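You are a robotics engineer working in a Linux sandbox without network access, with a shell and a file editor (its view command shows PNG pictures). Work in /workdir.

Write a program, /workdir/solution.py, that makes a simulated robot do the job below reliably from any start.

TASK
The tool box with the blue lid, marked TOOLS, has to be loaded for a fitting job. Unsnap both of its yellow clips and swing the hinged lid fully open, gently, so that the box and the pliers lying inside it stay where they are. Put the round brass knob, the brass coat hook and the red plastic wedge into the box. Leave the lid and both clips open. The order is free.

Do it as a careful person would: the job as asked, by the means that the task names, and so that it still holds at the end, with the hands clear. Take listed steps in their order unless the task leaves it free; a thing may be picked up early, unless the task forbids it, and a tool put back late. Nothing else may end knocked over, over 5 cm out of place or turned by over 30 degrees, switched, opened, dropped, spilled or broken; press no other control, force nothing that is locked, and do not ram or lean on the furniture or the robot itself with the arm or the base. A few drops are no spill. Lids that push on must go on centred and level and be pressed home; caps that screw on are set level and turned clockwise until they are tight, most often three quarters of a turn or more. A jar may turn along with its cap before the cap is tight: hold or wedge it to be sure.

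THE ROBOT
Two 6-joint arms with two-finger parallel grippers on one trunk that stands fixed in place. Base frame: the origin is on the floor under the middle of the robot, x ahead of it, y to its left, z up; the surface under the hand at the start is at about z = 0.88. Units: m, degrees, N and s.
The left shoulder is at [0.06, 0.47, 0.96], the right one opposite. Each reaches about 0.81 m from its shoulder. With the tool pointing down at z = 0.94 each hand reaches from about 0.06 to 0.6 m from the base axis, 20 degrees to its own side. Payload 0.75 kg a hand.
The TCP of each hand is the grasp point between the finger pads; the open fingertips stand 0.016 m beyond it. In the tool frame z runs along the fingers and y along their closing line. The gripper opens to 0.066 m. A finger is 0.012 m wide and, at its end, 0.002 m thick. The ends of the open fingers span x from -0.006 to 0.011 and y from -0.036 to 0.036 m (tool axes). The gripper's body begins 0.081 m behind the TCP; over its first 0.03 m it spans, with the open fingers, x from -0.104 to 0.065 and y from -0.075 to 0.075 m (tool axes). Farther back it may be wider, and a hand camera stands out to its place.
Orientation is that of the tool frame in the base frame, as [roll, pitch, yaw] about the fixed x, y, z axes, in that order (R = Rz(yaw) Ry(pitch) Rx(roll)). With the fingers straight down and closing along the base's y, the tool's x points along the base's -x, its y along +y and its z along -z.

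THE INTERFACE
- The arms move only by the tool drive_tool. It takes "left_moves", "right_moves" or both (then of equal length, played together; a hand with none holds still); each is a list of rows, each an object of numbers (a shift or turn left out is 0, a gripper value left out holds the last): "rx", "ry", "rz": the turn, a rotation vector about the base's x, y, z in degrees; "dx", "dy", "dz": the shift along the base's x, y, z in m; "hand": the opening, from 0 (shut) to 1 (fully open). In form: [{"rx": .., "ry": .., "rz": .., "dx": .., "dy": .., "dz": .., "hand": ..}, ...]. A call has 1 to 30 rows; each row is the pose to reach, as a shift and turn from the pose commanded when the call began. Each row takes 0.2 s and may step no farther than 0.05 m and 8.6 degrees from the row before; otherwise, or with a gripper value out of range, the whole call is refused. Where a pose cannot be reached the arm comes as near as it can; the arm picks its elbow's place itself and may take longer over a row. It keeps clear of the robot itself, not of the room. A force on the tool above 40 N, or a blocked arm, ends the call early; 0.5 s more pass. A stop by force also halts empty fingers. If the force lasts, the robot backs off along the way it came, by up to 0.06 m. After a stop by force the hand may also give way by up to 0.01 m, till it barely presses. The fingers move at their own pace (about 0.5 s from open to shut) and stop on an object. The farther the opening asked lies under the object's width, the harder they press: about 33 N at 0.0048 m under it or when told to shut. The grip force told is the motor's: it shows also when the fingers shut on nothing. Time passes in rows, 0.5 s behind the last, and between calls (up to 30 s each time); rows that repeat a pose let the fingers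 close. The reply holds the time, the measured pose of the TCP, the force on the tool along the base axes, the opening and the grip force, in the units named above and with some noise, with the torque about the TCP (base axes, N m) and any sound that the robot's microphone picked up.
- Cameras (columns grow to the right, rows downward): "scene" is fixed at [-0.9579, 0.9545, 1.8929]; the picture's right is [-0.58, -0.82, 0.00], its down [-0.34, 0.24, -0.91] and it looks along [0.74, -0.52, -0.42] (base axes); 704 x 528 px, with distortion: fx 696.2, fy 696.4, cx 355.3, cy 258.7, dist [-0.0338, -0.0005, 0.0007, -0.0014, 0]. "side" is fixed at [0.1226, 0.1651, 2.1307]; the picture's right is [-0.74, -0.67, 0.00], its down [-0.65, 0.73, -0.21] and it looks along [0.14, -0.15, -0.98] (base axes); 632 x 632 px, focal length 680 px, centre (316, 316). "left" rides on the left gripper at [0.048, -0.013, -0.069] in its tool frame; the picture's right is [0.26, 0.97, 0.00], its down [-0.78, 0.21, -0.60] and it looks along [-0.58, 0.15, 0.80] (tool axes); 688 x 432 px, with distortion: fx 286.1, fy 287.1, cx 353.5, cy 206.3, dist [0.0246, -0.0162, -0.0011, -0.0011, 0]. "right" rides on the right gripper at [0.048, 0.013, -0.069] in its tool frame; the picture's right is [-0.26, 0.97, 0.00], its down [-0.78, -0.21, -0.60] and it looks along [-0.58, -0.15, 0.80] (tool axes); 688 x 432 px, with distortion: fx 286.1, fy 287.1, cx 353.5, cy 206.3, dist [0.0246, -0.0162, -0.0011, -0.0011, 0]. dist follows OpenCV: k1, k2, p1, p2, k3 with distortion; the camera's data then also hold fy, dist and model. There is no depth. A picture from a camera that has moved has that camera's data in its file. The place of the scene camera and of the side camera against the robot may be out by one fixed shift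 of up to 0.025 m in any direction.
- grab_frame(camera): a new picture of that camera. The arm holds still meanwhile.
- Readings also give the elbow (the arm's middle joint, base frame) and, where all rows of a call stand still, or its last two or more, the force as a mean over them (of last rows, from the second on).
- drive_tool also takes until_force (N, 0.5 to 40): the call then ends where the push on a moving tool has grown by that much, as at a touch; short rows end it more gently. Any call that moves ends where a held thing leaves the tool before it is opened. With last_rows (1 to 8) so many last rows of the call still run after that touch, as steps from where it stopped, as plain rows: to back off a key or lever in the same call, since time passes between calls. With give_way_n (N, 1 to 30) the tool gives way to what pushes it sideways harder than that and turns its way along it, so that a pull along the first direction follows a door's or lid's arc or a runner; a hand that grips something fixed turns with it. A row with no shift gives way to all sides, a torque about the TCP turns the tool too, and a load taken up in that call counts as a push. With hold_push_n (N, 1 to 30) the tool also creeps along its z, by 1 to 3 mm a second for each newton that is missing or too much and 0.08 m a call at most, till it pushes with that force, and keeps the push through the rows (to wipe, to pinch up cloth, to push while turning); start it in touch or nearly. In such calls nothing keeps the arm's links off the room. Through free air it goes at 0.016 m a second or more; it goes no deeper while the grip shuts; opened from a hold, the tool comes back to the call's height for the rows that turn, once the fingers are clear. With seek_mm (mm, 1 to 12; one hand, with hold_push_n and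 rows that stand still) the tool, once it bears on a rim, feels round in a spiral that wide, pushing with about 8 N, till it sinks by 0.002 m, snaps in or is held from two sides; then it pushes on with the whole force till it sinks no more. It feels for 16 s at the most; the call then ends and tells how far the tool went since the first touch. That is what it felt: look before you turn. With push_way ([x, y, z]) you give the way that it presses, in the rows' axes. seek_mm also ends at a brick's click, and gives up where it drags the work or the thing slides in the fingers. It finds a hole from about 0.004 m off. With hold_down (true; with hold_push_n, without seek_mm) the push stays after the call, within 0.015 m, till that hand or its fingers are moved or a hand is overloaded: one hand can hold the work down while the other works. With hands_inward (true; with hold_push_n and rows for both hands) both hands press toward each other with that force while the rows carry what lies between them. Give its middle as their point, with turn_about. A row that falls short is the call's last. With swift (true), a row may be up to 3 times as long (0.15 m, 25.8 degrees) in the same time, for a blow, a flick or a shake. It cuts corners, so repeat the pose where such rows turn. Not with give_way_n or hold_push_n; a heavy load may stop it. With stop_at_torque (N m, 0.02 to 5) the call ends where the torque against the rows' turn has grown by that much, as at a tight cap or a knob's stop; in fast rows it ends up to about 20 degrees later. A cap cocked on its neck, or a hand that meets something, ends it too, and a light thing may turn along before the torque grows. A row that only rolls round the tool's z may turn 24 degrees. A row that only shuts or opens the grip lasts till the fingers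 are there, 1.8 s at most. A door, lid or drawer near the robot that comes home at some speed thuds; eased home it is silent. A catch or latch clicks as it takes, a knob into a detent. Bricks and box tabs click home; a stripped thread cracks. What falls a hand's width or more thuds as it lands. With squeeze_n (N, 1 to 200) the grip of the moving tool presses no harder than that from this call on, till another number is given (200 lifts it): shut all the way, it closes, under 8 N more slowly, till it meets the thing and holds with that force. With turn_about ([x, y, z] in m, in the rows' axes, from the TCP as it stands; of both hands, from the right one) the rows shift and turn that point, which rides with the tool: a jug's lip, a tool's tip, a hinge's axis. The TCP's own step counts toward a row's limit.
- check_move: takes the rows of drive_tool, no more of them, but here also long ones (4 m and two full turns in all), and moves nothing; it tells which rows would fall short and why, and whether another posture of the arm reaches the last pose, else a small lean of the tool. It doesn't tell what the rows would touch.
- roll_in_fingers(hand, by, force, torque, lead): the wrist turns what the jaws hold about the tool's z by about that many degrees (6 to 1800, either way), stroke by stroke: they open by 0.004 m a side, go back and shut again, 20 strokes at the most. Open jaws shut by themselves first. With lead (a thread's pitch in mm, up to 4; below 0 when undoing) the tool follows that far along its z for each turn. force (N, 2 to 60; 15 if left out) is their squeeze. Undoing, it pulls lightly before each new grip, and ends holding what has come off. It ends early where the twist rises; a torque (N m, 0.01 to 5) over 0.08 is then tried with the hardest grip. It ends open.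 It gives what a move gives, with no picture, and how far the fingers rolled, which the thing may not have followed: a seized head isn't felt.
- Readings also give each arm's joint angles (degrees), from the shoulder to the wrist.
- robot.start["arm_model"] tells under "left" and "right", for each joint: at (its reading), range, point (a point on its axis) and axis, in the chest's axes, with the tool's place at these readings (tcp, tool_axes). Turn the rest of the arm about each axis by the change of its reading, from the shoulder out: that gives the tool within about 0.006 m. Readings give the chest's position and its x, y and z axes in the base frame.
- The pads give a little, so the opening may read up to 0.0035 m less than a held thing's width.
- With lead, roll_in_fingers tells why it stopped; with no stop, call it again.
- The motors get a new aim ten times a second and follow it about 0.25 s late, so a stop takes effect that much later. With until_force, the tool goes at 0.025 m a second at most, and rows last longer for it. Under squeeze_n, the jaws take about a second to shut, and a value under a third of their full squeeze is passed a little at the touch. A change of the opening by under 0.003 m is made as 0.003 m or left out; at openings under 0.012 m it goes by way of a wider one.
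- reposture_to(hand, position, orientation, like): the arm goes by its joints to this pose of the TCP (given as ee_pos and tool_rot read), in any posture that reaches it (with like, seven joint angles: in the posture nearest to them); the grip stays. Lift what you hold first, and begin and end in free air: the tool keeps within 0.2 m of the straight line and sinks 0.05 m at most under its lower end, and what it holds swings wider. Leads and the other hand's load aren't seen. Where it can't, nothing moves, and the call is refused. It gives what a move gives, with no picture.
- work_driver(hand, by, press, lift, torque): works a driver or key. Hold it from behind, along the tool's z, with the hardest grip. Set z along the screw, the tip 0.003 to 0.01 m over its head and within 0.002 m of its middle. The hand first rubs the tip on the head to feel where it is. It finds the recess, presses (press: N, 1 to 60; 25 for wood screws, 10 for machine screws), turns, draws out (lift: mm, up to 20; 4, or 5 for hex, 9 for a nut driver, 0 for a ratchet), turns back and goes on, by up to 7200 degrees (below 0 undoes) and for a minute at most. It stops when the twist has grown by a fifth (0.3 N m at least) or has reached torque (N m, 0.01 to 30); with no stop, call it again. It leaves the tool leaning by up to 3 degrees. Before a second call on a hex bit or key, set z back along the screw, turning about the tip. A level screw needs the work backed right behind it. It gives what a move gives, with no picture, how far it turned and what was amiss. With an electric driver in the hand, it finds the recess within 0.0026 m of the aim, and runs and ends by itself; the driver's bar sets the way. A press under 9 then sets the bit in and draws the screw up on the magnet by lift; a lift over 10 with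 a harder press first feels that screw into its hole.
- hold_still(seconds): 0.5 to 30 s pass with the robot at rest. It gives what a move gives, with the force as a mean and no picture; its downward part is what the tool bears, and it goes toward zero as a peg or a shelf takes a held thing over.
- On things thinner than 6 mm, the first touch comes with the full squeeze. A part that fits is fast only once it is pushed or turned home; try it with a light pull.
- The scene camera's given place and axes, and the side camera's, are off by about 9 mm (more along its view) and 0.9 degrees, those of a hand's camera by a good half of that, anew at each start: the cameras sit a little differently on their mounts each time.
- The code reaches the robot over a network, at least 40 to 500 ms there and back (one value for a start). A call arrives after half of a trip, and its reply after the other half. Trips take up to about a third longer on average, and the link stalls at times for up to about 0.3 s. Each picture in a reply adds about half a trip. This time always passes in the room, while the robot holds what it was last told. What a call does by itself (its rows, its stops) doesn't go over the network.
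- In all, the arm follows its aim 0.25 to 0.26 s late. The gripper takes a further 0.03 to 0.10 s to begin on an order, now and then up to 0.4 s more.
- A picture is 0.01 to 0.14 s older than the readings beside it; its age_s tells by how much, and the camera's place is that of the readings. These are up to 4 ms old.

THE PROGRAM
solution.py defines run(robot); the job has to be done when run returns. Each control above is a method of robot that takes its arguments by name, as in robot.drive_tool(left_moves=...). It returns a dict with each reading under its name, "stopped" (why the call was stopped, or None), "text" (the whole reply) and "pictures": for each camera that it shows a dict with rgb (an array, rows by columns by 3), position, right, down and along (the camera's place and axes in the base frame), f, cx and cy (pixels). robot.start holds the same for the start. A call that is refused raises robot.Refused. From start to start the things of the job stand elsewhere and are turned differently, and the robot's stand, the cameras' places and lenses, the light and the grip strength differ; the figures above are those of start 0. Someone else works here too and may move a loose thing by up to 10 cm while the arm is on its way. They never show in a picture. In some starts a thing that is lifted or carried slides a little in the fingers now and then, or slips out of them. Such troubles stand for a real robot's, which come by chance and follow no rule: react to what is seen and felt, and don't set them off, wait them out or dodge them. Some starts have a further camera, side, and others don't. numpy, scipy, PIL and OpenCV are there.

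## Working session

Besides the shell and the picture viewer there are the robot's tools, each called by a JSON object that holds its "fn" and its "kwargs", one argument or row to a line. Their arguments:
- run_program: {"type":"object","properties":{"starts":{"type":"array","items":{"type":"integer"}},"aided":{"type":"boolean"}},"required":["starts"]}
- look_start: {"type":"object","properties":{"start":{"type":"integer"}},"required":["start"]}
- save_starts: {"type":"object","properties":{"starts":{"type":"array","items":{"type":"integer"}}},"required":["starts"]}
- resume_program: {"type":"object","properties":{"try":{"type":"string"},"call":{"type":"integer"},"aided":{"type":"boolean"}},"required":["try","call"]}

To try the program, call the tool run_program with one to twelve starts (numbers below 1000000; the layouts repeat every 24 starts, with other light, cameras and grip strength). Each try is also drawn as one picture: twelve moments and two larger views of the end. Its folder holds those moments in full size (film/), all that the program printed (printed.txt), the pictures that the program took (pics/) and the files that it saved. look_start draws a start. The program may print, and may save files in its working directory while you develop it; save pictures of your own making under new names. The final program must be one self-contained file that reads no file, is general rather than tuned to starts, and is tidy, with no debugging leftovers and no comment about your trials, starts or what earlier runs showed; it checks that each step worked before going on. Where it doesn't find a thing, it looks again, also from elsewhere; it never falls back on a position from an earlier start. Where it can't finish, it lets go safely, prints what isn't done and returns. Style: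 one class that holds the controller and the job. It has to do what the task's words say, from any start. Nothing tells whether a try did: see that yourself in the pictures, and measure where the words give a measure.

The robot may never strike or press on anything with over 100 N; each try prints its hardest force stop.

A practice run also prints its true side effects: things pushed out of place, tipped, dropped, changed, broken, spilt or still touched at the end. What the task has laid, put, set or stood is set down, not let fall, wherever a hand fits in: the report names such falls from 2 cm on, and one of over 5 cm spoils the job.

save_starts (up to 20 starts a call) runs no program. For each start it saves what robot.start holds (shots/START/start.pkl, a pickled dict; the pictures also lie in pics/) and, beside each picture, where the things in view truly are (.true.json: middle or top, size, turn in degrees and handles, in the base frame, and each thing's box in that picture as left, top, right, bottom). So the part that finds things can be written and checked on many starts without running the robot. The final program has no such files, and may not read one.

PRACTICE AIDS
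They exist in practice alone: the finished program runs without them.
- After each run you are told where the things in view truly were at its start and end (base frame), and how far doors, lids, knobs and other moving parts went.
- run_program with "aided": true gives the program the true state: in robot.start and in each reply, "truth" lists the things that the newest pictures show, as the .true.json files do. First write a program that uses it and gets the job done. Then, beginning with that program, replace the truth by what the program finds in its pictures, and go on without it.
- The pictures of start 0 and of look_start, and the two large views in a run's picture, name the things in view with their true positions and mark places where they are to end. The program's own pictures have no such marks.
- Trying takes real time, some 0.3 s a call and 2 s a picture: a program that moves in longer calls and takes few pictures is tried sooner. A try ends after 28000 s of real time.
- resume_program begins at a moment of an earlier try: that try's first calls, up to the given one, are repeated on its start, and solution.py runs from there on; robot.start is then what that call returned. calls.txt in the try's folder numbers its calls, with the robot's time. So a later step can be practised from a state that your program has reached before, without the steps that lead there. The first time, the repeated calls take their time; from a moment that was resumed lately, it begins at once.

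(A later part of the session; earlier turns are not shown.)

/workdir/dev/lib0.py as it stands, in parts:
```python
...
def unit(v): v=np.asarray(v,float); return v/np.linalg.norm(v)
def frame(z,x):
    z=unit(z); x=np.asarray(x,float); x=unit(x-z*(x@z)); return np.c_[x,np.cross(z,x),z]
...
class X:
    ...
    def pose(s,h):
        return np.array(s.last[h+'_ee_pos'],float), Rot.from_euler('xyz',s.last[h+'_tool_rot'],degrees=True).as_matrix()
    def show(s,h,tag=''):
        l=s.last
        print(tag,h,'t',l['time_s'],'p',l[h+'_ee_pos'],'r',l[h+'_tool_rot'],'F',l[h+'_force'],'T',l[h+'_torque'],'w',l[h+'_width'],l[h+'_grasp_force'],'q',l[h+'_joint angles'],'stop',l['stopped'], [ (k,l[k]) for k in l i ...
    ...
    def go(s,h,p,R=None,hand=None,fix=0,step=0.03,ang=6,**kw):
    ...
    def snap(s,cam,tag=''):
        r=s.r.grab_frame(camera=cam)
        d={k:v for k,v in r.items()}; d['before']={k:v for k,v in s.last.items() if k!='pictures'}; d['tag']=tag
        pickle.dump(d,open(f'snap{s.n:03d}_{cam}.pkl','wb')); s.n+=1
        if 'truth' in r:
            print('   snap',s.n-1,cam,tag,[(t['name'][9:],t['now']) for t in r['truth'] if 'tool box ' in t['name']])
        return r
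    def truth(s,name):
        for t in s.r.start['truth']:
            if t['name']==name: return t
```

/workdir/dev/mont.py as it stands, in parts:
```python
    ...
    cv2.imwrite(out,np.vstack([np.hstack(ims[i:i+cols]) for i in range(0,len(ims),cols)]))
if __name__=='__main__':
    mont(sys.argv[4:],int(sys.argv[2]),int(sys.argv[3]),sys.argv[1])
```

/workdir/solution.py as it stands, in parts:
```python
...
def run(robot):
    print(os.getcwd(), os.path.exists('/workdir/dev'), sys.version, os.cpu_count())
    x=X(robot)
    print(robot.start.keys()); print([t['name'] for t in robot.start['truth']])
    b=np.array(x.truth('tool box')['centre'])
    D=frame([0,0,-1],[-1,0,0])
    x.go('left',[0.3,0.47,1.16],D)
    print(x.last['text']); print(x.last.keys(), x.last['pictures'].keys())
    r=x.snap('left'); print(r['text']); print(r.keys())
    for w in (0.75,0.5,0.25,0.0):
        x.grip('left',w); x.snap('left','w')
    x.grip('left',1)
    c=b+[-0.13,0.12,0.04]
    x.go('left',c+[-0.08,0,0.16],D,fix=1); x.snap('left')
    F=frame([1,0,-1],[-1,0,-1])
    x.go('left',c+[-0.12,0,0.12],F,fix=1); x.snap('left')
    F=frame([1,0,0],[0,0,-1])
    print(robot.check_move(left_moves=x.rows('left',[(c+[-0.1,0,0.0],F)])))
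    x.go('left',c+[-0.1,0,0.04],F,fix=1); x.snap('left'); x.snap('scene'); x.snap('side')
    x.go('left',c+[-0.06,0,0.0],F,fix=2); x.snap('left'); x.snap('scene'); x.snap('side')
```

```bash
cd /workdir && cat >> dev/lib0.py <<'E'
def Rx(a): c,s=np.cos(a),np.sin(a); return np.array([[1,0,0],[0,c,-s],[0,s,c]])
def Ry(a): c,s=np.cos(a),np.sin(a); return np.array([[c,0,s],[0,1,0],[-s,0,c]])
def Rz(a): c,s=np.cos(a),np.sin(a); return np.array([[c,-s,0],[s,c,0],[0,0,1]])
W2T=np.array([[0,0,1],[0,1,0],[-1,0,0.]])
LO=np.array([-175,-104,2,-175,-105,-175.]);HI=np.array([175,70,178,175,126,175.])
def sgn(h): return np.array([-1,1,1,-1,1,-1.]) if h=='left' else np.ones(6)
def shoulder(h): return np.array([0.06,0.47 if h=='left' else -0.47,0.96])
def q6(q): return np.delete(np.array(q,float),2)
def fk(h,q,full=False):
    a=np.radians(q*sgn(h)); Ru=Rz(a[0])@Ry(a[1]); e=shoulder(h)+Ru@[0.06,0,0.3]
    Rf=Ru@Ry(a[2]-np.pi/2); w=e+Rf@[0.3,0,0]; Rw=Rf@Rx(a[3])@Ry(a[4]); R=Rw@Rx(a[5])@W2T
    p=w+0.1997*R[:,2]
    if full: return p,R,[shoulder(h),shoulder(h),e,w,w,w],[np.array([0,0,1.]),Ru[:,1],Ru[:,1],Rf[:,0],Rw[:,1],R[:,2]]
    return p,R
def ik(h,p,R,near=None):
    w=np.asarray(p)-0.1997*R[:,2]-shoulder(h); a1=np.arctan2(w[1],w[0]); r=np.hypot(w[0],w[1]); d=np.linalg.norm(w)
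    L=np.hypot(0.06,0.3)
    if d>L+0.3-1e-4 or d<0.05: return None
    a2=np.arctan2(r,w[2])-np.arccos((L*L+d*d-0.09)/(2*L*d))-np.arctan2(0.06,0.3)
    e=Ry(a2)@[0.06,0,0.3]; pit=np.arctan2(-(w[2]-e[2]),r-e[0]); a3=pit-a2+np.pi/2
    M=(Rz(a1)@Ry(pit)).T@R@W2T.T
    b=np.arccos(np.clip(M[0,0],-1,1)); a4=np.arctan2(M[1,0],-M[2,0]); a6=np.arctan2(M[0,1],M[0,2])
    q=np.degrees([a1,a2,a3,a4,b,a6])*sgn(h)
    return q
def ok(q,m=2): return q is not None and (q>LO+m).all() and (q<HI-m).all()
E
python3 - <<'E'
import sys,pickle,glob
sys.path.insert(0,'dev')
from lib0 import *
for f in sorted(glob.glob('runs/003_start1/snap*left.pkl'))[3:]:
    b=pickle.load(open(f,'rb'))['before']; q=q6(b['left_joint angles']); p,R=fk('left',q)
    Rm=Rot.from_euler('xyz',b['left_tool_rot'],degrees=True).as_matrix()
    print(p-b['left_ee_pos'],Rot.from_matrix(R@Rm.T).as_rotvec(degrees=True),ik('left',b['left_ee_pos'],Rm)-q)
    c=pickle.load(open(f,'rb'))['pictures']['left']; print('   ',Rm.T@(c['position']-b['left_ee_pos']),(Rm.T@np.c_[c['right'],c['down'],c['along']]).T.ravel())
E
cat dev/lib0.py > solution.py; cat >> solution.py <<'E'
def run(robot):
    x=X(robot); b=np.array(x.truth('tool box')['centre']); rng=np.random.default_rng(5)
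    for h,sg in (('left',1),('right',-1)):
        home=x.pose(h); x.snap(h,'home'); n=0
        while n<22:
            low=n>=14
            tilt=np.radians(rng.uniform(50,90) if low else rng.uniform(-10,55))
            R=Rz(np.radians(rng.uniform(-40,20)*sg))@frame([np.sin(tilt),0,-np.cos(tilt)],[-np.cos(tilt),0,-np.sin(tilt)])@Rz(np.radians(rng.uniform(-35,35)))
            p=np.array([rng.uniform(0.13,0.2),b[1]+sg*rng.uniform(0.03,0.4),rng.uniform(1.0,1.1)]) if low else np.array([rng.uniform(0.18,0.38),b[1]+sg*rng.uniform(0.0,0.45),rng.uniform(1.12,1.22)])
            q=ik(h,p,R)
            if not ok(q,8) or q[4]<30 or abs(p[1])>0.36: continue
            if n==14: x.go(h,[0.17,sg*0.2,1.14],frame([1,0,-1],[-1,0,-1]))
            x.go(h,p,R); x.snap(h); n+=1
            if n%5==0:
                x.last=robot.hold_still(seconds=1.0); x.show(h,'still'); x.snap(h,'again')
        x.go(h,[0.17,sg*0.2,1.14],frame([1,0,-1],[-1,0,-1]))
        x.go(h,*home); x.snap(h,'home')
E
```

```text
[ 0.0004 -0.0001  0.0006] [ 0.0094 -0.0008 -0.0648] [-0.0413 -0.0985  0.1971  0.0099 -0.0979  0.0264]
    [ 0.0482 -0.0128 -0.0701] [ 0.2568  0.9666 -0.0012 -0.7752  0.2053 -0.5974 -0.5771  0.1543  0.8019]
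[0.0001 0.     0.0003] [-0.0104 -0.0001 -0.0352] [ 0.013  -0.0265  0.0755 -0.0107 -0.0487  0.045 ]
    [ 0.0486 -0.0127 -0.0699] [ 0.2559  0.9667  0.     -0.7749  0.2052 -0.5979 -0.5779  0.153   0.8016]
[ 0.0003 -0.0002  0.0001] [-0.0711 -0.0463 -0.0529] [ 0.0249 -0.0238  0.0719  0.0248  0.0347  0.0898]
    [ 0.0486 -0.0126 -0.0699] [ 0.2563  0.9666 -0.0004 -0.7752  0.2053 -0.5973 -0.5772  0.1534  0.802 ]
[-0.0002 -0.0002 -0.0001] [ 0.0177  0.0607 -0.0277] [ 0.0004 -0.0417  0.0644 -0.0592 -0.0066  0.0418]
    [ 0.0481 -0.0125 -0.0704] [ 0.2554  0.9669 -0.0009 -0.7761  0.2044 -0.5966 -0.5766  0.1531  0.8026]
[ 0.0002 -0.0003  0.0003] [-0.0575  0.0465  0.132 ] [ 0.0511 -0.053   0.2087 -0.0625 -0.0541  0.0862]
    [ 0.0474 -0.0129 -0.07  ] [ 0.2561  0.9667 -0.003  -0.7757  0.2036 -0.5974 -0.5768  0.1553  0.802 ]
[-0.0001 -0.0007 -0.0003] [ 0.0367  0.0896 -0.0531] [-0.0067 -0.0752  0.1354 -0.0304  0.0909  0.0946]
    [ 0.0472 -0.0128 -0.0703] [ 0.2551  0.967   0.0006 -0.7758  0.205  -0.5968 -0.5772  0.1518  0.8024]
```

{"fn": "run_program", "kwargs": {
  "starts": [1,4],
  "aided": true
}}

```text
start 1: the program ran to its end; ended at 138 s after 114 calls; force stops 0; side effects: none; picture: runs/004_start1/film.png
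truly, at the start (base frame, m): tool box left latch middle [0.291, 0.061, 1.006], turned to 0.0 degrees (shut 0.0, open 90.0); tool box right latch middle [0.291, -0.179, 1.006], turned to 0.0 degrees (shut 0.0, open 90.0); tool box lid middle [0.408, -0.059, 1.048], turned to -0.0 degrees (shut 0.0, open 100.0); cabinet knob middle [0.382, -0.343, 0.892], turned -174.0 degrees; tool box middle [0.41, -0.059, 0.96], turned -90.0 degrees; coat hook middle [0.308, 0.238, 0.887], turned -34.0 degrees; levelling wedge middle [0.373, -0.516, 0.887], turned 119.0 degrees; screw cup middle [0.37, 0.501, 0.92], turned -90.0 degrees; parts cup middle [0.37, -0.66, 0.92], turned -90.0 degrees; tiny wire connector drawer middle [0.667, 0.474, 1.202], slid to 0.0 (shut 0.0, open 0.111); tiny metric fluted dowel drawer middle [0.667, 0.474, 1.1], slid to 0.0 (shut 0.0, open 0.111); large angle bracket drawer middle [0.667, -0.482, 1.1], slid to 0.0 (shut 0.0, open 0.111); large metric shelf pin middle [0.618, -0.475, 0.959], turned 95.0 degrees; small wire connector drawer middle [0.667, 0.378, 1.202], slid to 0.0 (shut 0.0, open 0.111); small angle bracket drawer middle [0.667, -0.386, 1.1], slid to 0.0 (shut 0.0, open 0.111); small metric fluted dowel drawer middle [0.667, 0.378, 1.1], slid to 0.0 (shut 0.0, open 0.111)
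truly, at the end (base frame, m): tool box left latch middle [0.291, 0.061, 1.006], turned to 0.0 degrees (shut 0.0, open 90.0); tool box right latch middle [0.291, -0.179, 1.006], turned to 0.0 degrees (shut 0.0, open 90.0); tool box lid middle [0.408, -0.059, 1.048], turned to -0.0 degrees (shut 0.0, open 100.0); cabinet knob middle [0.382, -0.343, 0.892], turned -174.0 degrees; tool box middle [0.41, -0.059, 0.96], turned -90.0 degrees; coat hook middle [0.308, 0.238, 0.887], turned -34.0 degrees; levelling wedge middle [0.373, -0.516, 0.887], turned 119.0 degrees; screw cup middle [0.37, 0.501, 0.92], turned -90.0 degrees; parts cup middle [0.37, -0.66, 0.92], turned -90.0 degrees; tiny wire connector drawer middle [0.667, 0.474, 1.202], slid to 0.0 (shut 0.0, open 0.111); tiny metric fluted dowel drawer middle [0.667, 0.474, 1.1], slid to 0.0 (shut 0.0, open 0.111); large angle bracket drawer middle [0.667, -0.482, 1.1], slid to 0.0 (shut 0.0, open 0.111); small wire connector drawer middle [0.667, 0.378, 1.202], slid to 0.0 (shut 0.0, open 0.111); tiny door bumper drawer middle [0.667, 0.474, 1.268], slid to 0.0 (shut 0.0, open 0.111); large metric shelf pin middle [0.618, -0.475, 0.959], turned 95.0 degrees; small metric fluted dowel drawer middle [0.667, 0.378, 1.1], slid to 0.0 (shut 0.0, open 0.111)
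truly, parts that move: tool box left latch turns from 0 (shut) to 90 (open) degrees: 0 at the start, 0 to 0 on the way, 0 at the end; tool box right latch turns from 0 (shut) to 90 (open) degrees: 0 at the start, 0 to 0 on the way, 0 at the end; tool box lid turns from 0 (shut) to 100 (open) degrees: -0 at the start, -0 to -0 on the way, -0 at the end; tiny wire connector drawer slides from 0 (shut) to 111 (open) mm: 0 at the start, 0 to 0 on the way, 0 at the end; tiny metric fluted dowel drawer slides from 0 (shut) to 111 (open) mm: 0 at the start, 0 to 0 on the way, 0 at the end; large angle bracket drawer slides from 0 (shut) to 111 (open) mm: 0 at the start, 0 to 0 on the way, 0 at the end; small wire connector drawer slides from 0 (shut) to 111 (open) mm: 0 at the start, 0 to 0 on the way, 0 at the end; small angle bracket drawer slides from 0 (shut) to 111 (open) mm: 0 at the start, 0 to 0 on the way, 0 at the end
1] r [-154.2, 53.4, -158.7] F [1.9, -14.6, -2.4] T [0.25, 0.08, 0.34] w 0.066 0.1 q [95.6, 15.2, 0.0, 99.3, -54.4, 88.9, 100.7] stop None []
   snap 47 right  [('left latch', 0.0), ('right latch', 0.0), ('lid', -0.0)]
go right t 119.1 p [0.2007, -0.2206, 1.0562] r [-147.2, 53.8, -138.0] F [-1.5, 11.3, 2.1] T [-0.2, -0.02, -0.41] w 0.066 0.0 q [97.7, -18.4, 0.0, 129.6, -60.6, 83.2, 88.8] stop None []
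   snap 48 right  [('left latch', 0.0), ('right latch', 0.0), ('lid', -0.0)]
go right t 121.4 p [0.1992, -0.312, 1.0117] r [136.5, 66.6, 157.6] F [-0.6, 12.5, -0.4] T [-0.04, 0.28, 0.31] w 0.066 0.0 q [114.0, -46.1, 0.0, 164.2, -74.9, 82.6, 133.7] stop None []
   snap 49 right  [('left latch', 0.0), ('right latch', 0.0), ('lid', -0.0)]
go right t 123.3 p [0.1757, -0.189, 1.0304] r [-177.6, 82.6, -176.5] F [2.8, -9.6, 1.1] T [0.05, 0.25, 0.32] w 0.066 0.2 q [106.5, 1.5, 0.0, 130.8, -74.0, 96.2, 133.9] stop None []
   snap 50 right  [('left latch', 0.0), ('right latch', 0.0), ('lid', -0.0)]
go right t 125.4 p [0.1406, -0.1778, 1.0887] r [165.6, 69.9, -161.0] F [-6.8, 10.1, 1.0] T [0.03, -0.23, -0.31] w 0.066 0.0 q [111.9, -26.9, 0.0, 136.2, -74.9, 72.5, 110.0] stop None []
   snap 51 right  [('left latch', 0.0), ('right latch', 0.0), ('lid', -0.0)]
still right t 127.3 p [0.1407, -0.1778, 1.0884] r [165.5, 69.8, -160.8] F [-6.6, 9.6, 1.1] T [0.04, -0.23, -0.35] w 0.066 0.1 q [111.8, -27.1, 0.0, 136.3, -74.9, 72.2, 109.9] stop None []
   snap 52 right again [('left latch', 0.0), ('right latch', 0.0), ('lid', -0.0)]
go right t 129.4 p [0.1377, -0.3457, 1.058] r [166.7, 63.2, 170.9] F [-4.5, 9.3, 1.6] T [0.17, 0.12, 0.33] w 0.066 0.0 q [133.4, -38.6, 0.0, 145.3, -50.8, 113.7, 130.8] stop None []
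   snap 53 right  [('left latch', 0.0), ('right latch', 0.0), ('lid', -0.0)]
go right t 132.2 p [0.1688, -0.1094, 1.0209] r [-159.1, 56.8, -120.6] F [-0.4, -10.4, -1.3] T [-0.1, -0.02, -0.36] w 0.066 0.0 q [97.0, -11.1, 0.0, 129.5, -71.1, 53.4, 91.0] stop None []
   snap 54 right  [('left latch', 0.0), ('right latch', 0.0), ('lid', -0.0)]
go right t 134.7 p [0.1688, -0.1911, 1.1352] r [-177.0, 45.9, -176.9] F [0.8, 1.1, -7.9] T [0.27, -0.08, 0.32] w 0.066 0.0 q [97.0, -14.3, 0.0, 102.6, -45.8, 97.0, 91.6] stop None []
go right t 137.6 p [0.3011, -0.475, 1.1666] r [179.3, -0.8, 177.7] F [-8.4, 0.2, -12.7] T [-0.08, -0.37, -0.08] w 0.066 0.1 q [-1.8, -18.4, 0.0, 88.4, 0.8, 110.8, 0.8] stop None []
   snap 55 right home [('left latch', 0.0), ('right latch', 0.0), ('lid', -0.0)]

start 4: the program ran to its end; ended at 133 s after 114 calls; force stops 0; side effects: none; picture: runs/004_start4/film.png
truly, at the start (base frame, m): tool box left latch middle [0.291, 0.193, 1.006], turned to 0.0 degrees (shut 0.0, open 90.0); tool box right latch middle [0.291, -0.047, 1.006], turned to 0.0 degrees (shut 0.0, open 90.0); tool box lid middle [0.408, 0.073, 1.048], turned to -0.0 degrees (shut 0.0, open 100.0); cabinet knob middle [0.358, -0.26, 0.892], turned 35.0 degrees; tool box middle [0.41, 0.073, 0.96], turned -90.0 degrees; coat hook middle [0.331, 0.36, 0.887], turned -178.0 degrees; levelling wedge middle [0.443, -0.337, 0.887], turned 179.0 degrees; parts cup middle [0.37, -0.56, 0.92], turned -90.0 degrees; screw cup middle [0.37, 0.633, 0.92], turned -90.0 degrees; large angle bracket middle [0.635, -0.365, 1.102], turned 9.0 degrees; large angle bracket middle [0.633, -0.401, 1.102], turned -172.0 degrees; small wire connector drawer middle [0.667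, 0.478, 1.202], slid to 0.0 (shut 0.0, open 0.111); small metric fluted dowel drawer middle [0.667, 0.478, 1.1], slid to 0.0 (shut 0.0, open 0.111); small metric wire connector drawer middle [0.667, -0.478, 1.1], slid to 0.0 (shut 0.0, open 0.111); medium wire connector drawer middle [0.667, 0.382, 1.202], slid to 0.0 (shut 0.0, open 0.111); medium metric fluted dowel drawer middle [0.667, 0.382, 1.1], slid to -0.0 (shut 0.0, open 0.111)
truly, at the end (base frame, m): tool box left latch middle [0.291, 0.193, 1.006], turned to 0.0 degrees (shut 0.0, open 90.0); tool box right latch middle [0.291, -0.047, 1.006], turned to 0.0 degrees (shut 0.0, open 90.0); tool box lid middle [0.408, 0.073, 1.048], turned to -0.0 degrees (shut 0.0, open 100.0); cabinet knob middle [0.358, -0.26, 0.892], turned 35.0 degrees; tool box middle [0.41, 0.073, 0.96], turned -90.0 degrees; coat hook middle [0.331, 0.36, 0.887], turned -178.0 degrees; levelling wedge middle [0.443, -0.337, 0.887], turned 179.0 degrees; parts cup middle [0.37, -0.56, 0.92], turned -90.0 degrees; screw cup middle [0.37, 0.633, 0.92], turned -90.0 degrees; large angle bracket middle [0.635, -0.365, 1.102], turned 9.0 degrees; large angle bracket middle [0.633, -0.401, 1.102], turned -172.0 degrees; small wire connector drawer middle [0.667, 0.478, 1.202], slid to 0.0 (shut 0.0, open 0.111); small metric fluted dowel drawer middle [0.667, 0.478, 1.1], slid to 0.0 (shut 0.0, open 0.111); small metric wire connector drawer middle [0.667, -0.478, 1.1], slid to 0.0 (shut 0.0, open 0.111); medium wire connector drawer middle [0.667, 0.382, 1.202], slid to 0.0 (shut 0.0, open 0.111); medium metric fluted dowel drawer middle [0.667, 0.382, 1.1], slid to -0.0 (shut 0.0, open 0.111)
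truly, parts that move: tool box left latch turns from 0 (shut) to 90 (open) degrees: 0 at the start, 0 to 0 on the way, 0 at the end; tool box right latch turns from 0 (shut) to 90 (open) degrees: 0 at the start, 0 to 0 on the way, 0 at the end; tool box lid turns from 0 (shut) to 100 (open) degrees: -0 at the start, -0 to -0 on the way, -0 at the end; small wire connector drawer slides from 0 (shut) to 111 (open) mm: 0 at the start, 0 to 0 on the way, 0 at the end; small metric fluted dowel drawer slides from 0 (shut) to 111 (open) mm: 0 at the start, 0 to 0 on the way, 0 at the end; small metric wire connector drawer slides from 0 (shut) to 111 (open) mm: 0 at the start, 0 to 0 on the way, 0 at the end; medium wire connector drawer slides from 0 (shut) to 111 (open) mm: 0 at the start, 0 to 0 on the way, 0 at the end; medium metric fluted dowel drawer slides from 0 (shut) to 111 (open) mm: -0 at the start, -0 to -0 on the way, -0 at the end
054] r [139.6, 66.9, 159.5] F [-0.5, 12.1, -4.0] T [0.0, 0.16, -0.01] w 0.066 0.0 q [99.1, -10.6, 0.0, 142.7, -85.3, 68.8, 144.5] stop None []
   snap 47 right  [('left latch', 0.0), ('right latch', 0.0), ('lid', -0.0)]
go right t 114.9 p [0.1762, -0.0575, 1.0312] r [-176.5, 82.5, -175.4] F [3.8, -13.4, 0.5] T [0.06, 0.12, 0.27] w 0.066 0.1 q [101.3, 21.1, 0.0, 101.4, -78.2, 94.5, 123.2] stop None []
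   snap 48 right  [('left latch', 0.0), ('right latch', 0.0), ('lid', -0.0)]
go right t 116.8 p [0.1398, -0.0448, 1.0846] r [164.8, 69.7, -161.2] F [-6.1, 14.1, 1.0] T [0.01, -0.2, -0.24] w 0.066 0.1 q [103.2, -2.4, 0.0, 114.0, -78.2, 63.4, 110.6] stop None []
   snap 49 right  [('left latch', 0.0), ('right latch', 0.0), ('lid', -0.0)]
go right t 119.2 p [0.2014, -0.2899, 1.0906] r [137.8, 68.0, 161.6] F [1.7, 9.5, 4.8] T [0.13, -0.01, 0.37] w 0.066 0.2 q [107.9, -50.8, 0.0, 150.4, -75.2, 79.6, 112.2] stop None []
   snap 50 right  [('left latch', 0.0), ('right latch', 0.0), ('lid', -0.0)]
go right t 120.7 p [0.1372, -0.2187, 1.0492] r [169.2, 62.9, 173.5] F [4.5, -8.6, -4.8] T [0.17, 0.12, 0.34] w 0.066 0.0 q [113.2, -14.5, 0.0, 129.5, -58.6, 93.2, 125.5] stop None []
   snap 51 right  [('left latch', 0.0), ('right latch', 0.0), ('lid', -0.0)]
still right t 122.4 p [0.1364, -0.2179, 1.0489] r [169.5, 62.8, 173.5] F [4.4, -8.0, -3.6] T [0.16, 0.09, 0.37] w 0.066 0.0 q [113.2, -14.2, 0.0, 129.2, -58.4, 93.4, 125.6] stop None []
   snap 52 right again [('left latch', 0.0), ('right latch', 0.0), ('lid', -0.0)]
go right t 124.3 p [0.1447, -0.3178, 1.0317] r [-125.3, 56.1, -124.6] F [-3.3, 10.4, -1.5] T [0.17, 0.2, 0.31] w 0.066 0.0 q [122.1, -21.7, 0.0, 144.9, -52.9, 106.9, 106.3] stop None []
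   snap 53 right  [('left latch', 0.0), ('right latch', 0.0), ('lid', -0.0)]
go right t 127.6 p [0.1701, 0.0222, 1.0237] r [-157.5, 56.7, -118.6] F [0.5, -13.3, -1.2] T [-0.09, -0.22, -0.31] w 0.066 0.1 q [94.5, 11.6, 0.0, 101.3, -68.1, 53.1, 82.8] stop None []
   snap 54 right  [('left latch', 0.0), ('right latch', 0.0), ('lid', -0.0)]
go right t 130.0 p [0.1674, -0.1918, 1.1363] r [-178.2, 46.1, -178.1] F [-0.4, 0.4, -8.8] T [0.23, -0.1, 0.25] w 0.066 0.1 q [97.4, -14.6, 0.0, 102.8, -46.0, 97.0, 92.5] stop None []
go right t 133.0 p [0.3019, -0.4753, 1.1654] r [179.1, -1.2, 177.9] F [-8.8, 1.0, -13.1] T [-0.03, -0.38, -0.03] w 0.066 0.1 q [-2.0, -18.0, 0.0, 88.3, 1.0, 111.0, 0.3] stop None []
   snap 55 right home [('left latch', 0.0), ('right latch', 0.0), ('lid', -0.0)]
```

```bash
cd /workdir && cat > dev/sfm.py <<'E'
import sys,pickle,glob,cv2,numpy as np
sys.path.insert(0,'/workdir/dev')
from lib0 import *
import scipy.sparse as sp, scipy.sparse.linalg as spl
def K(c): return np.array([[c['f'],0,c['cx']],[0,c.get('fy',c['f']),c['cy']],[0,0,1]])
def dist(c): return np.array(c.get('dist',np.zeros(5)),float)
def camR(c):
    u,_,v=np.linalg.svd(np.c_[c['right'],c['down'],c['along']]); return u@v
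def norm(c,uv): return cv2.undistortPoints(np.array(uv,float).reshape(-1,1,2),K(c),dist(c)).reshape(-1,2)
def proj(c,P,R=None,t=None):
    R=camR(c) if R is None else R; t=c['position'] if t is None else t
    Q=(np.array(P,float).reshape(-1,3)-t)@R
    return cv2.projectPoints(Q,np.zeros(3),np.zeros(3),K(c),dist(c))[0].reshape(-1,2)
def load(d):
    S=[]
    for f in sorted(glob.glob(d+'/snap*.pkl')):
        s=pickle.load(open(f,'rb')); h=list(s['pictures'])[0]
        if h in('left','right'): S.append(dict(h=h,c=s['pictures'][h],b=s['before'],tag=s['tag'],f=f,truth=s.get('truth')))
    return S
def ba(Rs,ts,X,ci,pi,ob,R0,t0,iters=12,sc=1.0,pw=(1/0.3,1/0.1),free=None):
    n=len(Rs); m=len(X)
    for it in range(iters):
        Q=np.einsum('nij,ni->nj',Rs[ci],X[pi]-ts[ci]); z=np.maximum(Q[:,2],0.02)
        r=(Q[:,:2]/z[:,None]-ob)*286; e=np.linalg.norm(r,axis=1); w=1/np.sqrt(1+(e/sc)**2)
        Jq=np.zeros((len(ci),2,3)); Jq[:,0,0]=Jq[:,1,1]=286/z; Jq[:,:,2]=-286*Q[:,:2]/z[:,None]**2
        JX=np.einsum('nab,ncb->nac',Jq,Rs[ci]); d=X[pi]-ts[ci]
        Jr=np.cross(JX,d[:,None,:]); J=np.concatenate([Jr,-JX,JX],2)*w[:,None,None]
        rows=np.repeat(np.arange(2*len(ci)),9); cols=np.concatenate([6*ci[:,None]+np.arange(6),6*n+3*pi[:,None]+np.arange(3)],1)
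        A=sp.csr_matrix((J.ravel(),(rows,np.repeat(cols,2,0).ravel())),shape=(2*len(ci),6*n+3*m))
        pr=np.c_[Rot.from_matrix(Rs@R0.transpose(0,2,1)).as_rotvec(),ts-t0]; W=np.tile([pw[0]]*3+[pw[1]]*3,n)**2
        H=A.T@A+sp.diags(np.r_[W,np.full(3*m,3.0)]); g=A.T@(r*w[:,None]).ravel(); g[:6*n]+=W*pr.ravel()
        dx=-spl.spsolve(H.tocsc(),g)
        dc=dx[:6*n].reshape(n,6); Rs=Rot.from_rotvec(dc[:,:3]).as_matrix()@Rs; ts=ts+dc[:,3:]; X=X+dx[6*n:].reshape(m,3)
    return Rs,ts,X,e
def sfm(S):
    sift=cv2.SIFT_create(contrastThreshold=0.015,enable_precise_upscale=True)
    for s in S:
        g=cv2.cvtColor(s['c']['rgb'],cv2.COLOR_RGB2GRAY)
        mask=cv2.erode((cv2.medianBlur(g,9)>62).astype('uint8'),np.ones((5,5)))
        k,d=sift.detectAndCompute(g,mask); s['x']=norm(s['c'],[p.pt for p in k]); s['d']=np.sqrt(d/d.sum(1,keepdims=True))
    R0=np.array([camR(s['c']) for s in S]); t0=np.array([s['c']['position'] for s in S]); Rs,ts=R0.copy(),t0.copy()
    M={}
    for i in range(len(S)):
        for j in range(i):
            D=S[i]['d']@S[j]['d'].T; b=D.argmax(1); bb=D.argmax(0); two=np.partition(D,-2,1)[:,-2:]
            a=np.nonzero((bb[b]==np.arange(len(b)))&(np.sqrt(np.maximum(1-two[:,1],0)/np.maximum(1-two[:,0],1e-9))<0.8))[0]
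            M[i,j]=(a,b[a])
    for rnd,(th,sc) in enumerate(((25,3),(5,1),(1.5,0.5),(1.0,0.4))):
        par={}
        def find(a):
            while par.setdefault(a,a)!=a: par[a]=par[par[a]]; a=par[a]
            return a
        pairs=[]
        for (i,j),(a,b) in M.items():
            if len(a)<12: continue
            u=np.c_[S[i]['x'][a],np.ones(len(a))]@Rs[i].T; v=np.c_[S[j]['x'][b],np.ones(len(a))]@Rs[j].T
            u/=np.linalg.norm(u,axis=1)[:,None]; v/=np.linalg.norm(v,axis=1)[:,None]; B=ts[j]-ts[i]
            if np.linalg.norm(B)<0.03: continue
            nn=np.cross(u,B); e=abs((nn*v).sum(1))/np.linalg.norm(nn,axis=1)*286
            c=(u*v).sum(1); l1=(u@B-c*(v@B))/(1-c*c+1e-9); l2=l1*c-v@B; P=ts[i]+l1[:,None]*u
            g=(e<th)&(l1>0.05)&(l2>0.05)&(P[:,0]<0.9)&(P[:,2]>0.8)&(abs(P[:,1])<1)
            if rnd<2: g&=((abs(P[:,0]-0.61)<(0.08,0.04)[rnd])|(abs(P[:,2]-0.88)<0.05)|(abs(P[:,0]-0.3)<0.04))
            if g.sum()<8: continue
            if rnd==0:
                E,k=cv2.findEssentialMat(S[i]['x'][a[g]],S[j]['x'][b[g]],np.eye(3),cv2.RANSAC,0.999,1/286)
                if k is None: continue
                g[np.nonzero(g)[0][k.ravel()==0]]=False
            for aa,bb in zip(a[g],b[g]):
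                if rnd==0: pairs.append([(i,aa),(j,bb)])
                else: par[find((i,aa))]=find((j,bb))
        if rnd==0: T=[pairs[k] for k in np.random.default_rng(0).permutation(len(pairs))[:7000]]
        else:
            T={}
            for a in list(par): T.setdefault(find(a),[]).append(a)
            T=[t for t in T.values() if len(set(i for i,_ in t))==len(t) and len(t)>=(2 if rnd==1 else 3)]
        X=[];ci=[];pi=[];ob=[]
        for t in T:
            A=np.zeros((3,3)); b=np.zeros(3)
            for i,a in t:
                u=unit(Rs[i]@np.r_[S[i]['x'][a],1]); P=np.eye(3)-np.outer(u,u); A+=P; b+=P@ts[i]
            if np.linalg.eigvalsh(A)[0]<0.003: continue
            p=np.linalg.solve(A,b)
            if min(((p-ts[i])@Rs[i])[2] for i,a in t)<0.04: continue
            for i,a in t: ci.append(i);pi.append(len(X));ob.append(S[i]['x'][a])
            X.append(p)
        ci,pi,ob,X=map(np.array,(ci,pi,ob,X))
        Rs,ts,X,e=ba(Rs,ts,X,ci,pi,ob,R0,t0,sc=sc,pw=(1/0.05,1/0.02))
        print(rnd,len(X),len(ci),np.median(e),flush=True)
    cnt=np.bincount(ci[e<1],minlength=len(S))
    return dict(Rs=Rs,ts=ts,X=X,cnt=cnt,ci=ci,pi=pi,e=e,ob=ob)
if __name__=='__main__':
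    for d in sys.argv[1:]:
        S=load(d); o=sfm(S); pickle.dump(o,open('dev/'+d.split('/')[-1]+'.sfm','wb')); print(o['cnt'])
E
time python3 dev/sfm.py runs/004_start1 runs/004_start4
```

```text
Still running in the background as job /tmp/bash_jobs.1000/1217edb79593 (pid 1442).
```

```bash
cat /tmp/bash_jobs.1000/1217edb79593/stdout /tmp/bash_jobs.1000/1217edb79593/stderr; ps aux | grep sfm | head -3
```

```text
agent     1588  0.0  0.0   4320  2688 ?        S    14:10   0:00 grep sfm
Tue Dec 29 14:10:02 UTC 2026
```

```bash
cd /workdir && kill -- -$(cat /tmp/bash_jobs.1000/1217edb79593/pid); python3 - <<'E'
s=open('dev/sfm.py').read()
s=s.replace("        dx=-spl.spsolve(H.tocsc(),g)\n","""        H=H.tocsr(); U=H[:6*n,:6*n].toarray(); Wm=H[:6*n,6*n:]
        V=np.tile(3.0*np.eye(3),(m,1,1)); JXw=JX*w[:,None,None]; np.add.at(V,pi,np.einsum('nai,naj->nij',JXw,JXw))
        Vi=sp.bsr_matrix((np.linalg.inv(V),np.arange(m),np.arange(m+1))).tocsr(); Y=Wm@Vi
        a=-np.linalg.solve(U-(Y@Wm.T).toarray(),g[:6*n]-Y@g[6*n:]); dx=np.r_[a,-Vi@(g[6*n:]+Wm.T@a)]
""")
s=s.replace("    M={}\n","    M={}; print('feat',[len(s['x']) for s in S[:5]],flush=True)\n")
open('dev/sfm.py','w').write(s)
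E
time OMP_NUM_THREADS=1 timeout 500 python3 dev/sfm.py runs/004_start1 runs/004_start4
```

```text
feat [377, 387, 489, 781, 761]
0 6686 13372 0.16973039342337112
1 4262 14138 0.21456217934737792
2 2047 9450 0.22946168964583824
3 2023 9459 0.20597928928221412
[ 33  75  83 124  69 146 134 166  85  65 155 186 195 118  87 148 101 157 174 148 146 162 141 118 118 150 180  31 111 201 189 138  83 309 312 201 295  94 191
 189 191 127 166 128 281 122 121 140 302 156 122 237 269 136 119 121]
feat [1160, 1852, 1231, 1599, 2064]
0 6635 13270 0.17754440696360468
1 4688 15570 0.22915908805340196
2 2084 9886 0.22865763090169589
3 2071 9878 0.2059659987356184
[104 236 166 152 278 154 158 217 270 222 138 155 149 179 203 268 177 179 171 222 133 265 201 215 223  62 176 107  44 106 144 104 112 212 191 128  47  48 108
 211 203 107 129 117  13 264 251 129  89 190 188 161 151 192  70  60]
real	0m30.754s
user	0m32.434s
sys	0m1.107s
```

```bash
cd /workdir && cat > dev/align.py <<'E'
from sfm import *
from scipy.optimize import least_squares
def apply(p,X): return (1+p[6])*(X-[0.4,0,1.0])@Rot.from_rotvec(p[:3]).as_matrix().T+[0.4,0,1.0]+p[3:6]
if __name__=='__main__':
  for d in sys.argv[1:]:
    o=pickle.load(open('dev/'+d+'.sfm','rb')); X=o['X']; cnt=np.bincount(o['pi']); X=X[cnt>=4]
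    p=np.zeros(8); p[7]=0.61
    for th in (0.03,0.015,0.006,0.003,0.002):
        Y=apply(p,X); a=(abs(Y[:,2]-0.88)<th)&(Y[:,0]<0.58); b=(abs(Y[:,0]-p[7])<th)&(Y[:,2]>0.9); c=(abs(Y[:,0]-0.3095)<th)&(Y[:,2]>0.9)&(Y[:,2]<0.98)
        def f(p):
            Y=apply(p,X); return np.r_[Y[a,2]-0.88,Y[b,0]-p[7],Y[c,0]-0.3095,p[4],p[6]]*1000
        p=least_squares(f,p,loss='cauchy',f_scale=th*300).x; print(a.sum(),b.sum(),c.sum(),p)
    Y=apply(p,X)
    h,e=np.histogram(Y[:,0],np.arange(0.57,0.65,0.002)); print([(round(float(a),3),int(b)) for a,b in zip(e,h) if b>3])
    h,e=np.histogram(Y[(Y[:,0]<0.53),2],np.arange(1.03,1.07,0.001)); print([(round(float(a),3),int(b)) for a,b in zip(e,h) if b>0])
    o['Rw']=Rot.from_rotvec(p[:3]).as_matrix()@o['Rs']; o['tw']=apply(p,o['ts']); o['Xw']=apply(p,o['X'])
    pickle.dump(o,open('dev/'+d+'.sfm','wb'))
E
cd dev && python3 align.py 004_start1 004_start4 && cd .. && python3 - <<'E'
import sys; sys.path.insert(0,'dev')
from sfm import *
for d in ('004_start1','004_start4'):
    S=load('runs/'+d); o=pickle.load(open('dev/'+d+'.sfm','rb'))
    for i,s in enumerate(S):
        if o['cnt'][i]<60 or i%2: continue
        h=s['h']; Rc=camR(s['c']); E=o['Rw'][i]@Rc.T; p=np.array(s['b'][h+'_ee_pos']); R=Rot.from_euler('xyz',s['b'][h+'_tool_rot'],degrees=True).as_matrix()
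        pt=o['tw'][i]+E@(p-s['c']['position']); e=Rot.from_matrix(E).as_rotvec(degrees=True)
        print(i,h[0],s['tag'][:1],'dp',((pt-p)*1000).round(0),'dr',e.round(1),'tool',(R.T@e).round(1),'q',q6(s['b'][h+'_joint angles']).round(0))
E
```

```text
Traceback (most recent call last):
  File "/workdir/dev/align.py", line 6, in <module>
    o=pickle.load(open('dev/'+d+'.sfm','rb')); X=o['X']; cnt=np.bincount(o['pi']); X=X[cnt>=4]
                  ~~~~^^^^^^^^^^^^^^^^^^^^^^
FileNotFoundError: [Errno 2] No such file or directory: 'dev/004_start1.sfm'
```

```bash
cd /workdir && python3 dev/align.py 004_start1 004_start4 | grep -v '^[0-9]' ; cat > dev/err.py <<'E'
from sfm import *
for d in ('004_start1','004_start4'):
    S=load('runs/'+d); o=pickle.load(open('dev/'+d+'.sfm','rb'))
    for i,s in enumerate(S):
        if o['cnt'][i]<60 or i%2: continue
        h=s['h']; Rc=camR(s['c']); E=o['Rw'][i]@Rc.T; p=np.array(s['b'][h+'_ee_pos']); R=Rot.from_euler('xyz',s['b'][h+'_tool_rot'],degrees=True).as_matrix()
        pt=o['tw'][i]+E@(p-s['c']['position']); e=Rot.from_matrix(E).as_rotvec(degrees=True)
        print(i,h[0],s['tag'][:1],'dp',((pt-p)*1000).round(0),'dr',e.round(1),'tool',(R.T@e).round(1),'q',q6(s['b'][h+'_joint angles']).round(0))
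E
python3 dev/err.py
```

```text
[]
[]
[]
[]
2 l  dp [3615.   81. -357.] dr [-43.1 -88.8 -37.9] tool [ 35.9 -98.3  15.2] q [ 58.  26.  34. -19. 114.  40.]
4 l  dp [3812.  -26. -300.] dr [-44.4 -88.6 -37.8] tool [ 93.3 -50.3  -4.2] q [ 41. -22. 107. -28.  74.  74.]
6 l a dp [3654.   83. -422.] dr [-43.2 -86.9 -38. ] tool [  4.6 -94.7  43.2] q [ 72.   5.  74. -19.  71.  34.]
8 l  dp [3750.   38. -418.] dr [-44.1 -87.9 -37.4] tool [-19.9 -95.9  38.1] q [ 54.   0.  72.  -2. 102.  13.]
10 l  dp [3748.   83. -530.] dr [-42.5 -87.4 -38.2] tool [  -3.4 -101.1   25.9] q [ 79.  -4.  73. -27.  94.  35.]
12 l a dp [3612.   86. -373.] dr [-43.7 -87.4 -38.5] tool [ -5.5 -99.3  33.8] q [ 58.  -4.  82. -20.  64.  15.]
14 l  dp [3782.   16. -392.] dr [-44.  -87.9 -36.9] tool [ 56.4 -80.9  36. ] q [ 52.   1.  76.   0. 104.  60.]
16 l  dp [3702.   74. -447.] dr [-43.2 -88.3 -37.6] tool [ 29.3 -98.6  22. ] q [ 63.  13.  50. -13. 115.  45.]
18 l a dp [3952.  -31. -449.] dr [-40.5 -86.2 -35.9] tool [   2.6 -101.6   -4.6] q [113. -17. 140. -83.  89. 104.]
20 l  dp [3951.  -23. -477.] dr [-40.8 -86.  -36.7] tool [ 74.8 -66.3  20.6] q [108. -26. 128. -59.  77. 126.]
22 l  dp [3814.   24. -425.] dr [-41.3 -86.5 -37.3] tool [ 67.2 -73.9 -24.8] q [ 98.  13.  90. -64.  93. 117.]
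24 l a dp [3979.  -69. -367.] dr [-41.9 -86.  -36.1] tool [ 44.8 -85.7 -33.2] q [106.   9. 118. -63.  94. 128.]
26 l  dp [3946.  -44. -404.] dr [-41.4 -86.1 -36.5] tool [ 19.4 -98.6 -19.3] q [105.  -5. 124. -66.  89. 104.]
28 r h dp [3241.  263. -391.] dr [-42.2 -87.5 -36.5] tool [ 41.7 -87.5  37.1] q [  0. -19.  91.  -0. 109.   0.]
30 r  dp [3511.  144. -384.] dr [-43.6 -90.1 -37.1] tool [ 59.1 -86.9  18.7] q [ 75.  -2.  89. -39.  94.  75.]
32 r  dp [3370.  173. -299.] dr [-43.7 -88.8 -36.8] tool [ 96.3 -25.5  35.2] q [ 39.   8.  65.  -1. 105. -10.]
34 r a dp [3418.  180. -364.] dr [-43.7 -90.3 -37.7] tool [ 72.7 -72.6 -30.4] q [ 61.   2.  74. -29.  66.  45.]
36 r  dp [3580.  132. -427.] dr [-43.7 -91.1 -37.1] tool [ 83.  -64.8 -22.3] q [ 82.  -4.  90. -43.  76.  62.]
38 r  dp [3445.  148. -311.] dr [-44.1 -90.2 -37.4] tool [ 92.7 -38.5 -37.6] q [ 57.  -3.  89. -23.  52.  23.]
40 r a dp [3432.  164. -352.] dr [-43.4 -89.7 -37.3] tool [ 47.5 -95.    6.3] q [ 56.  20.  41. -13. 100.  54.]
42 r  dp [3391.  187. -365.] dr [-43.7 -89.1 -37. ] tool [ 58.  -87.3  15.5] q [48. -4. 75. -8. 94. 42.]
44 r  dp [3381.  238. -480.] dr [-43.7 -90.1 -37.7] tool [ 57.8 -78.1 -44.9] q [ 55. -40. 109. -20.  62.  44.]
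46 r a dp [3777.   40. -405.] dr [-43.2 -92.7 -34.7] tool [ 61.9 -52.5 -71.3] q [110.  -1. 132. -84.  75. 120.]
48 r  dp [3597.  108. -374.] dr [-43.6 -91.9 -36.1] tool [ 84.6 -62.4 -24.6] q [ 98. -18. 130. -61.  83.  89.]
50 r  dp [3664.   79. -376.] dr [-43.3 -92.  -35.3] tool [ 41.3 -90.9 -40.1] q [106.   2. 131. -74.  96. 134.]
52 r a dp [3672.  112. -472.] dr [-42.8 -92.9 -35.3] tool [ 57.7 -57.7 -71.1] q [112. -27. 136. -75.  72. 110.]
54 r  dp [3742.   42. -368.] dr [-43.8 -92.6 -35.3] tool [ 85.4 -32.4 -58.3] q [ 97. -11. 130. -71.  53.  91.]
0 l h dp [ 202. -419. -334.] dr [ 29.2  78.9 -30. ] tool [-29.6  78.8  30. ] q [  0. -19.  91.  -0. 109.   0.]
2 l  dp [ 170. -210. -360.] dr [ 27.1  77.1 -29.6] tool [-4.8 74.7 44.3] q [ 47.  -1.  73. -17. 101.  34.]
4 l  dp [ 217. -262. -401.] dr [ 26.4  78.1 -29.3] tool [-11.9  84.3  20.2] q [ 49. -27. 100. -20.  70.  52.]
6 l a dp [ 206. -293. -335.] dr [ 28.   77.3 -29.9] tool [32.6 76.3 27.5] q [ 37. -18.  91.  -0. 101.  -4.]
8 l  dp [ 289. -252. -401.] dr [ 25.9  77.  -28.5] tool [41.  71.5 25. ] q [ 72. -24.  92. -25.  93.  29.]
10 l  dp [ 274.  -16. -339.] dr [ 26.   77.2 -28.3] tool [-47.4  56.1  45. ] q [ 72.  23.  42. -24. 114.  92.]
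12 l a dp [ 226. -261. -301.] dr [ 28.1  77.9 -30.1] tool [-41.2  72.3  28.9] q [ 34. -15.  93.   1. 104.  43.]
14 l  dp [ 234. -238. -379.] dr [ 27.3  77.2 -29.2] tool [-4.8 77.9 38.2] q [ 50. -12.  79. -12. 107.  35.]
16 l  dp [ 341.  -75. -333.] dr [ 25.2  77.  -28.7] tool [ 5.5 77.  37.7] q [ 84.   5.  73. -24.  99.  67.]
18 l a dp [ 401. -339. -300.] dr [ 22.4  79.8 -27.5] tool [-15.5  85.9  -1. ] q [139. -55. 142. -58. 109. 131.]
20 l  dp [ 426. -291. -205.] dr [ 21.8  79.6 -29.6] tool [23.  77.  35.3] q [115. -12. 142. -56.  98. 134.]
22 l  dp [ 398. -333. -250.] dr [ 21.9  79.1 -29.1] tool [42.9 71.6 24.8] q [118. -31. 146. -61. 101. 106.]
24 l a dp [ 383. -225. -287.] dr [ 22.6  79.2 -29.9] tool [37.5 79.1 -4.1] q [105. -23. 134. -78.  76. 105.]
26 l  dp [ 382. -396. -219.] dr [ 22.4  79.2 -27.4] tool [60.6 61.5  8.2] q [140. -58. 151. -47. 107.  84.]
30 r  dp [ 185.  -13. -403.] dr [ 26.5  82.  -29.8] tool [-9.4 63.8 64.6] q [ 68.  33.  25. -30.  84.  43.]
32 r  dp [ 263.  346. -368.] dr [ 26.4  81.7 -30.3] tool [ 8.1 84.3 33.4] q [ 62. -38. 111. -37.  91.  64.]
34 r a dp [ 297.  -28. -346.] dr [ 26.   82.4 -30. ] tool [-20.1  71.3  53.7] q [ 84.  27.  48. -44.  86.  56.]
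38 r  dp [ 270.  332. -370.] dr [ 26.2  81.7 -30.4] tool [-23.   81.2  34.2] q [ 60. -29. 100. -24.  98.  45.]
40 r a dp [ 278.  164. -408.] dr [ 26.4  82.4 -30.1] tool [ 3.4 59.2 69.8] q [ 72. -19.  96. -35.  64.  65.]
42 r  dp [ 159.  257. -334.] dr [ 26.4  81.7 -30.7] tool [-3.4 58.7 69.7] q [ 36. -17. 102.   2.  56.  31.]
46 r a dp [ 365.   93. -257.] dr [ 25.3  82.5 -30.8] tool [-18.8  78.3  43.7] q [ 96.   4. 106. -62.  80.  87.]
48 r  dp [ 396.   21. -222.] dr [ 25.5  82.4 -30.7] tool [26.3 82.1 30.8] q [101.  21. 101. -78.  94. 123.]
50 r  dp [ 373.  283. -289.] dr [ 25.5  82.9 -30. ] tool [28.5 57.9 65.2] q [108. -51. 150. -75.  80. 112.]
52 r a dp [ 415.  199. -250.] dr [ 25.   82.6 -30.4] tool [20.  78.5 42.7] q [113. -14. 129. -58.  93. 126.]
54 r  dp [ 412.    8. -214.] dr [ 25.3  82.8 -30.7] tool [-20.9  49.6  74.3] q [ 94.  12. 101. -68.  53.  83.]
```

```bash
cd /workdir && python3 - <<'E'
import sys; sys.path.insert(0,'dev')
from sfm import *
ims=[]
for d in ('004_start1','004_start4'):
    o=pickle.load(open('dev/'+d+'.sfm','rb')); X=o['X'][np.bincount(o['pi'])>=4]
    im=np.full((400,1000,3),255,'uint8')
    for p in X:
        cv2.circle(im,(int(p[0]*500),int(400-(p[2]-0.75)*500)),1,(0,0,0),-1)
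        cv2.circle(im,(int(720-p[1]*400),int(400-(p[0]-0.0)*400)),1,(200,0,0),-1)
    cv2.line(im,(0,335),(400,335),(0,0,255),1); cv2.line(im,(300,0),(300,400),(0,0,255),1);cv2.line(im,(155,0),(155,400),(0,0,255),1)
    ims.append(im)
cv2.imwrite('dev/m1.png',np.vstack(ims))
E
```

```text
(no output)
```

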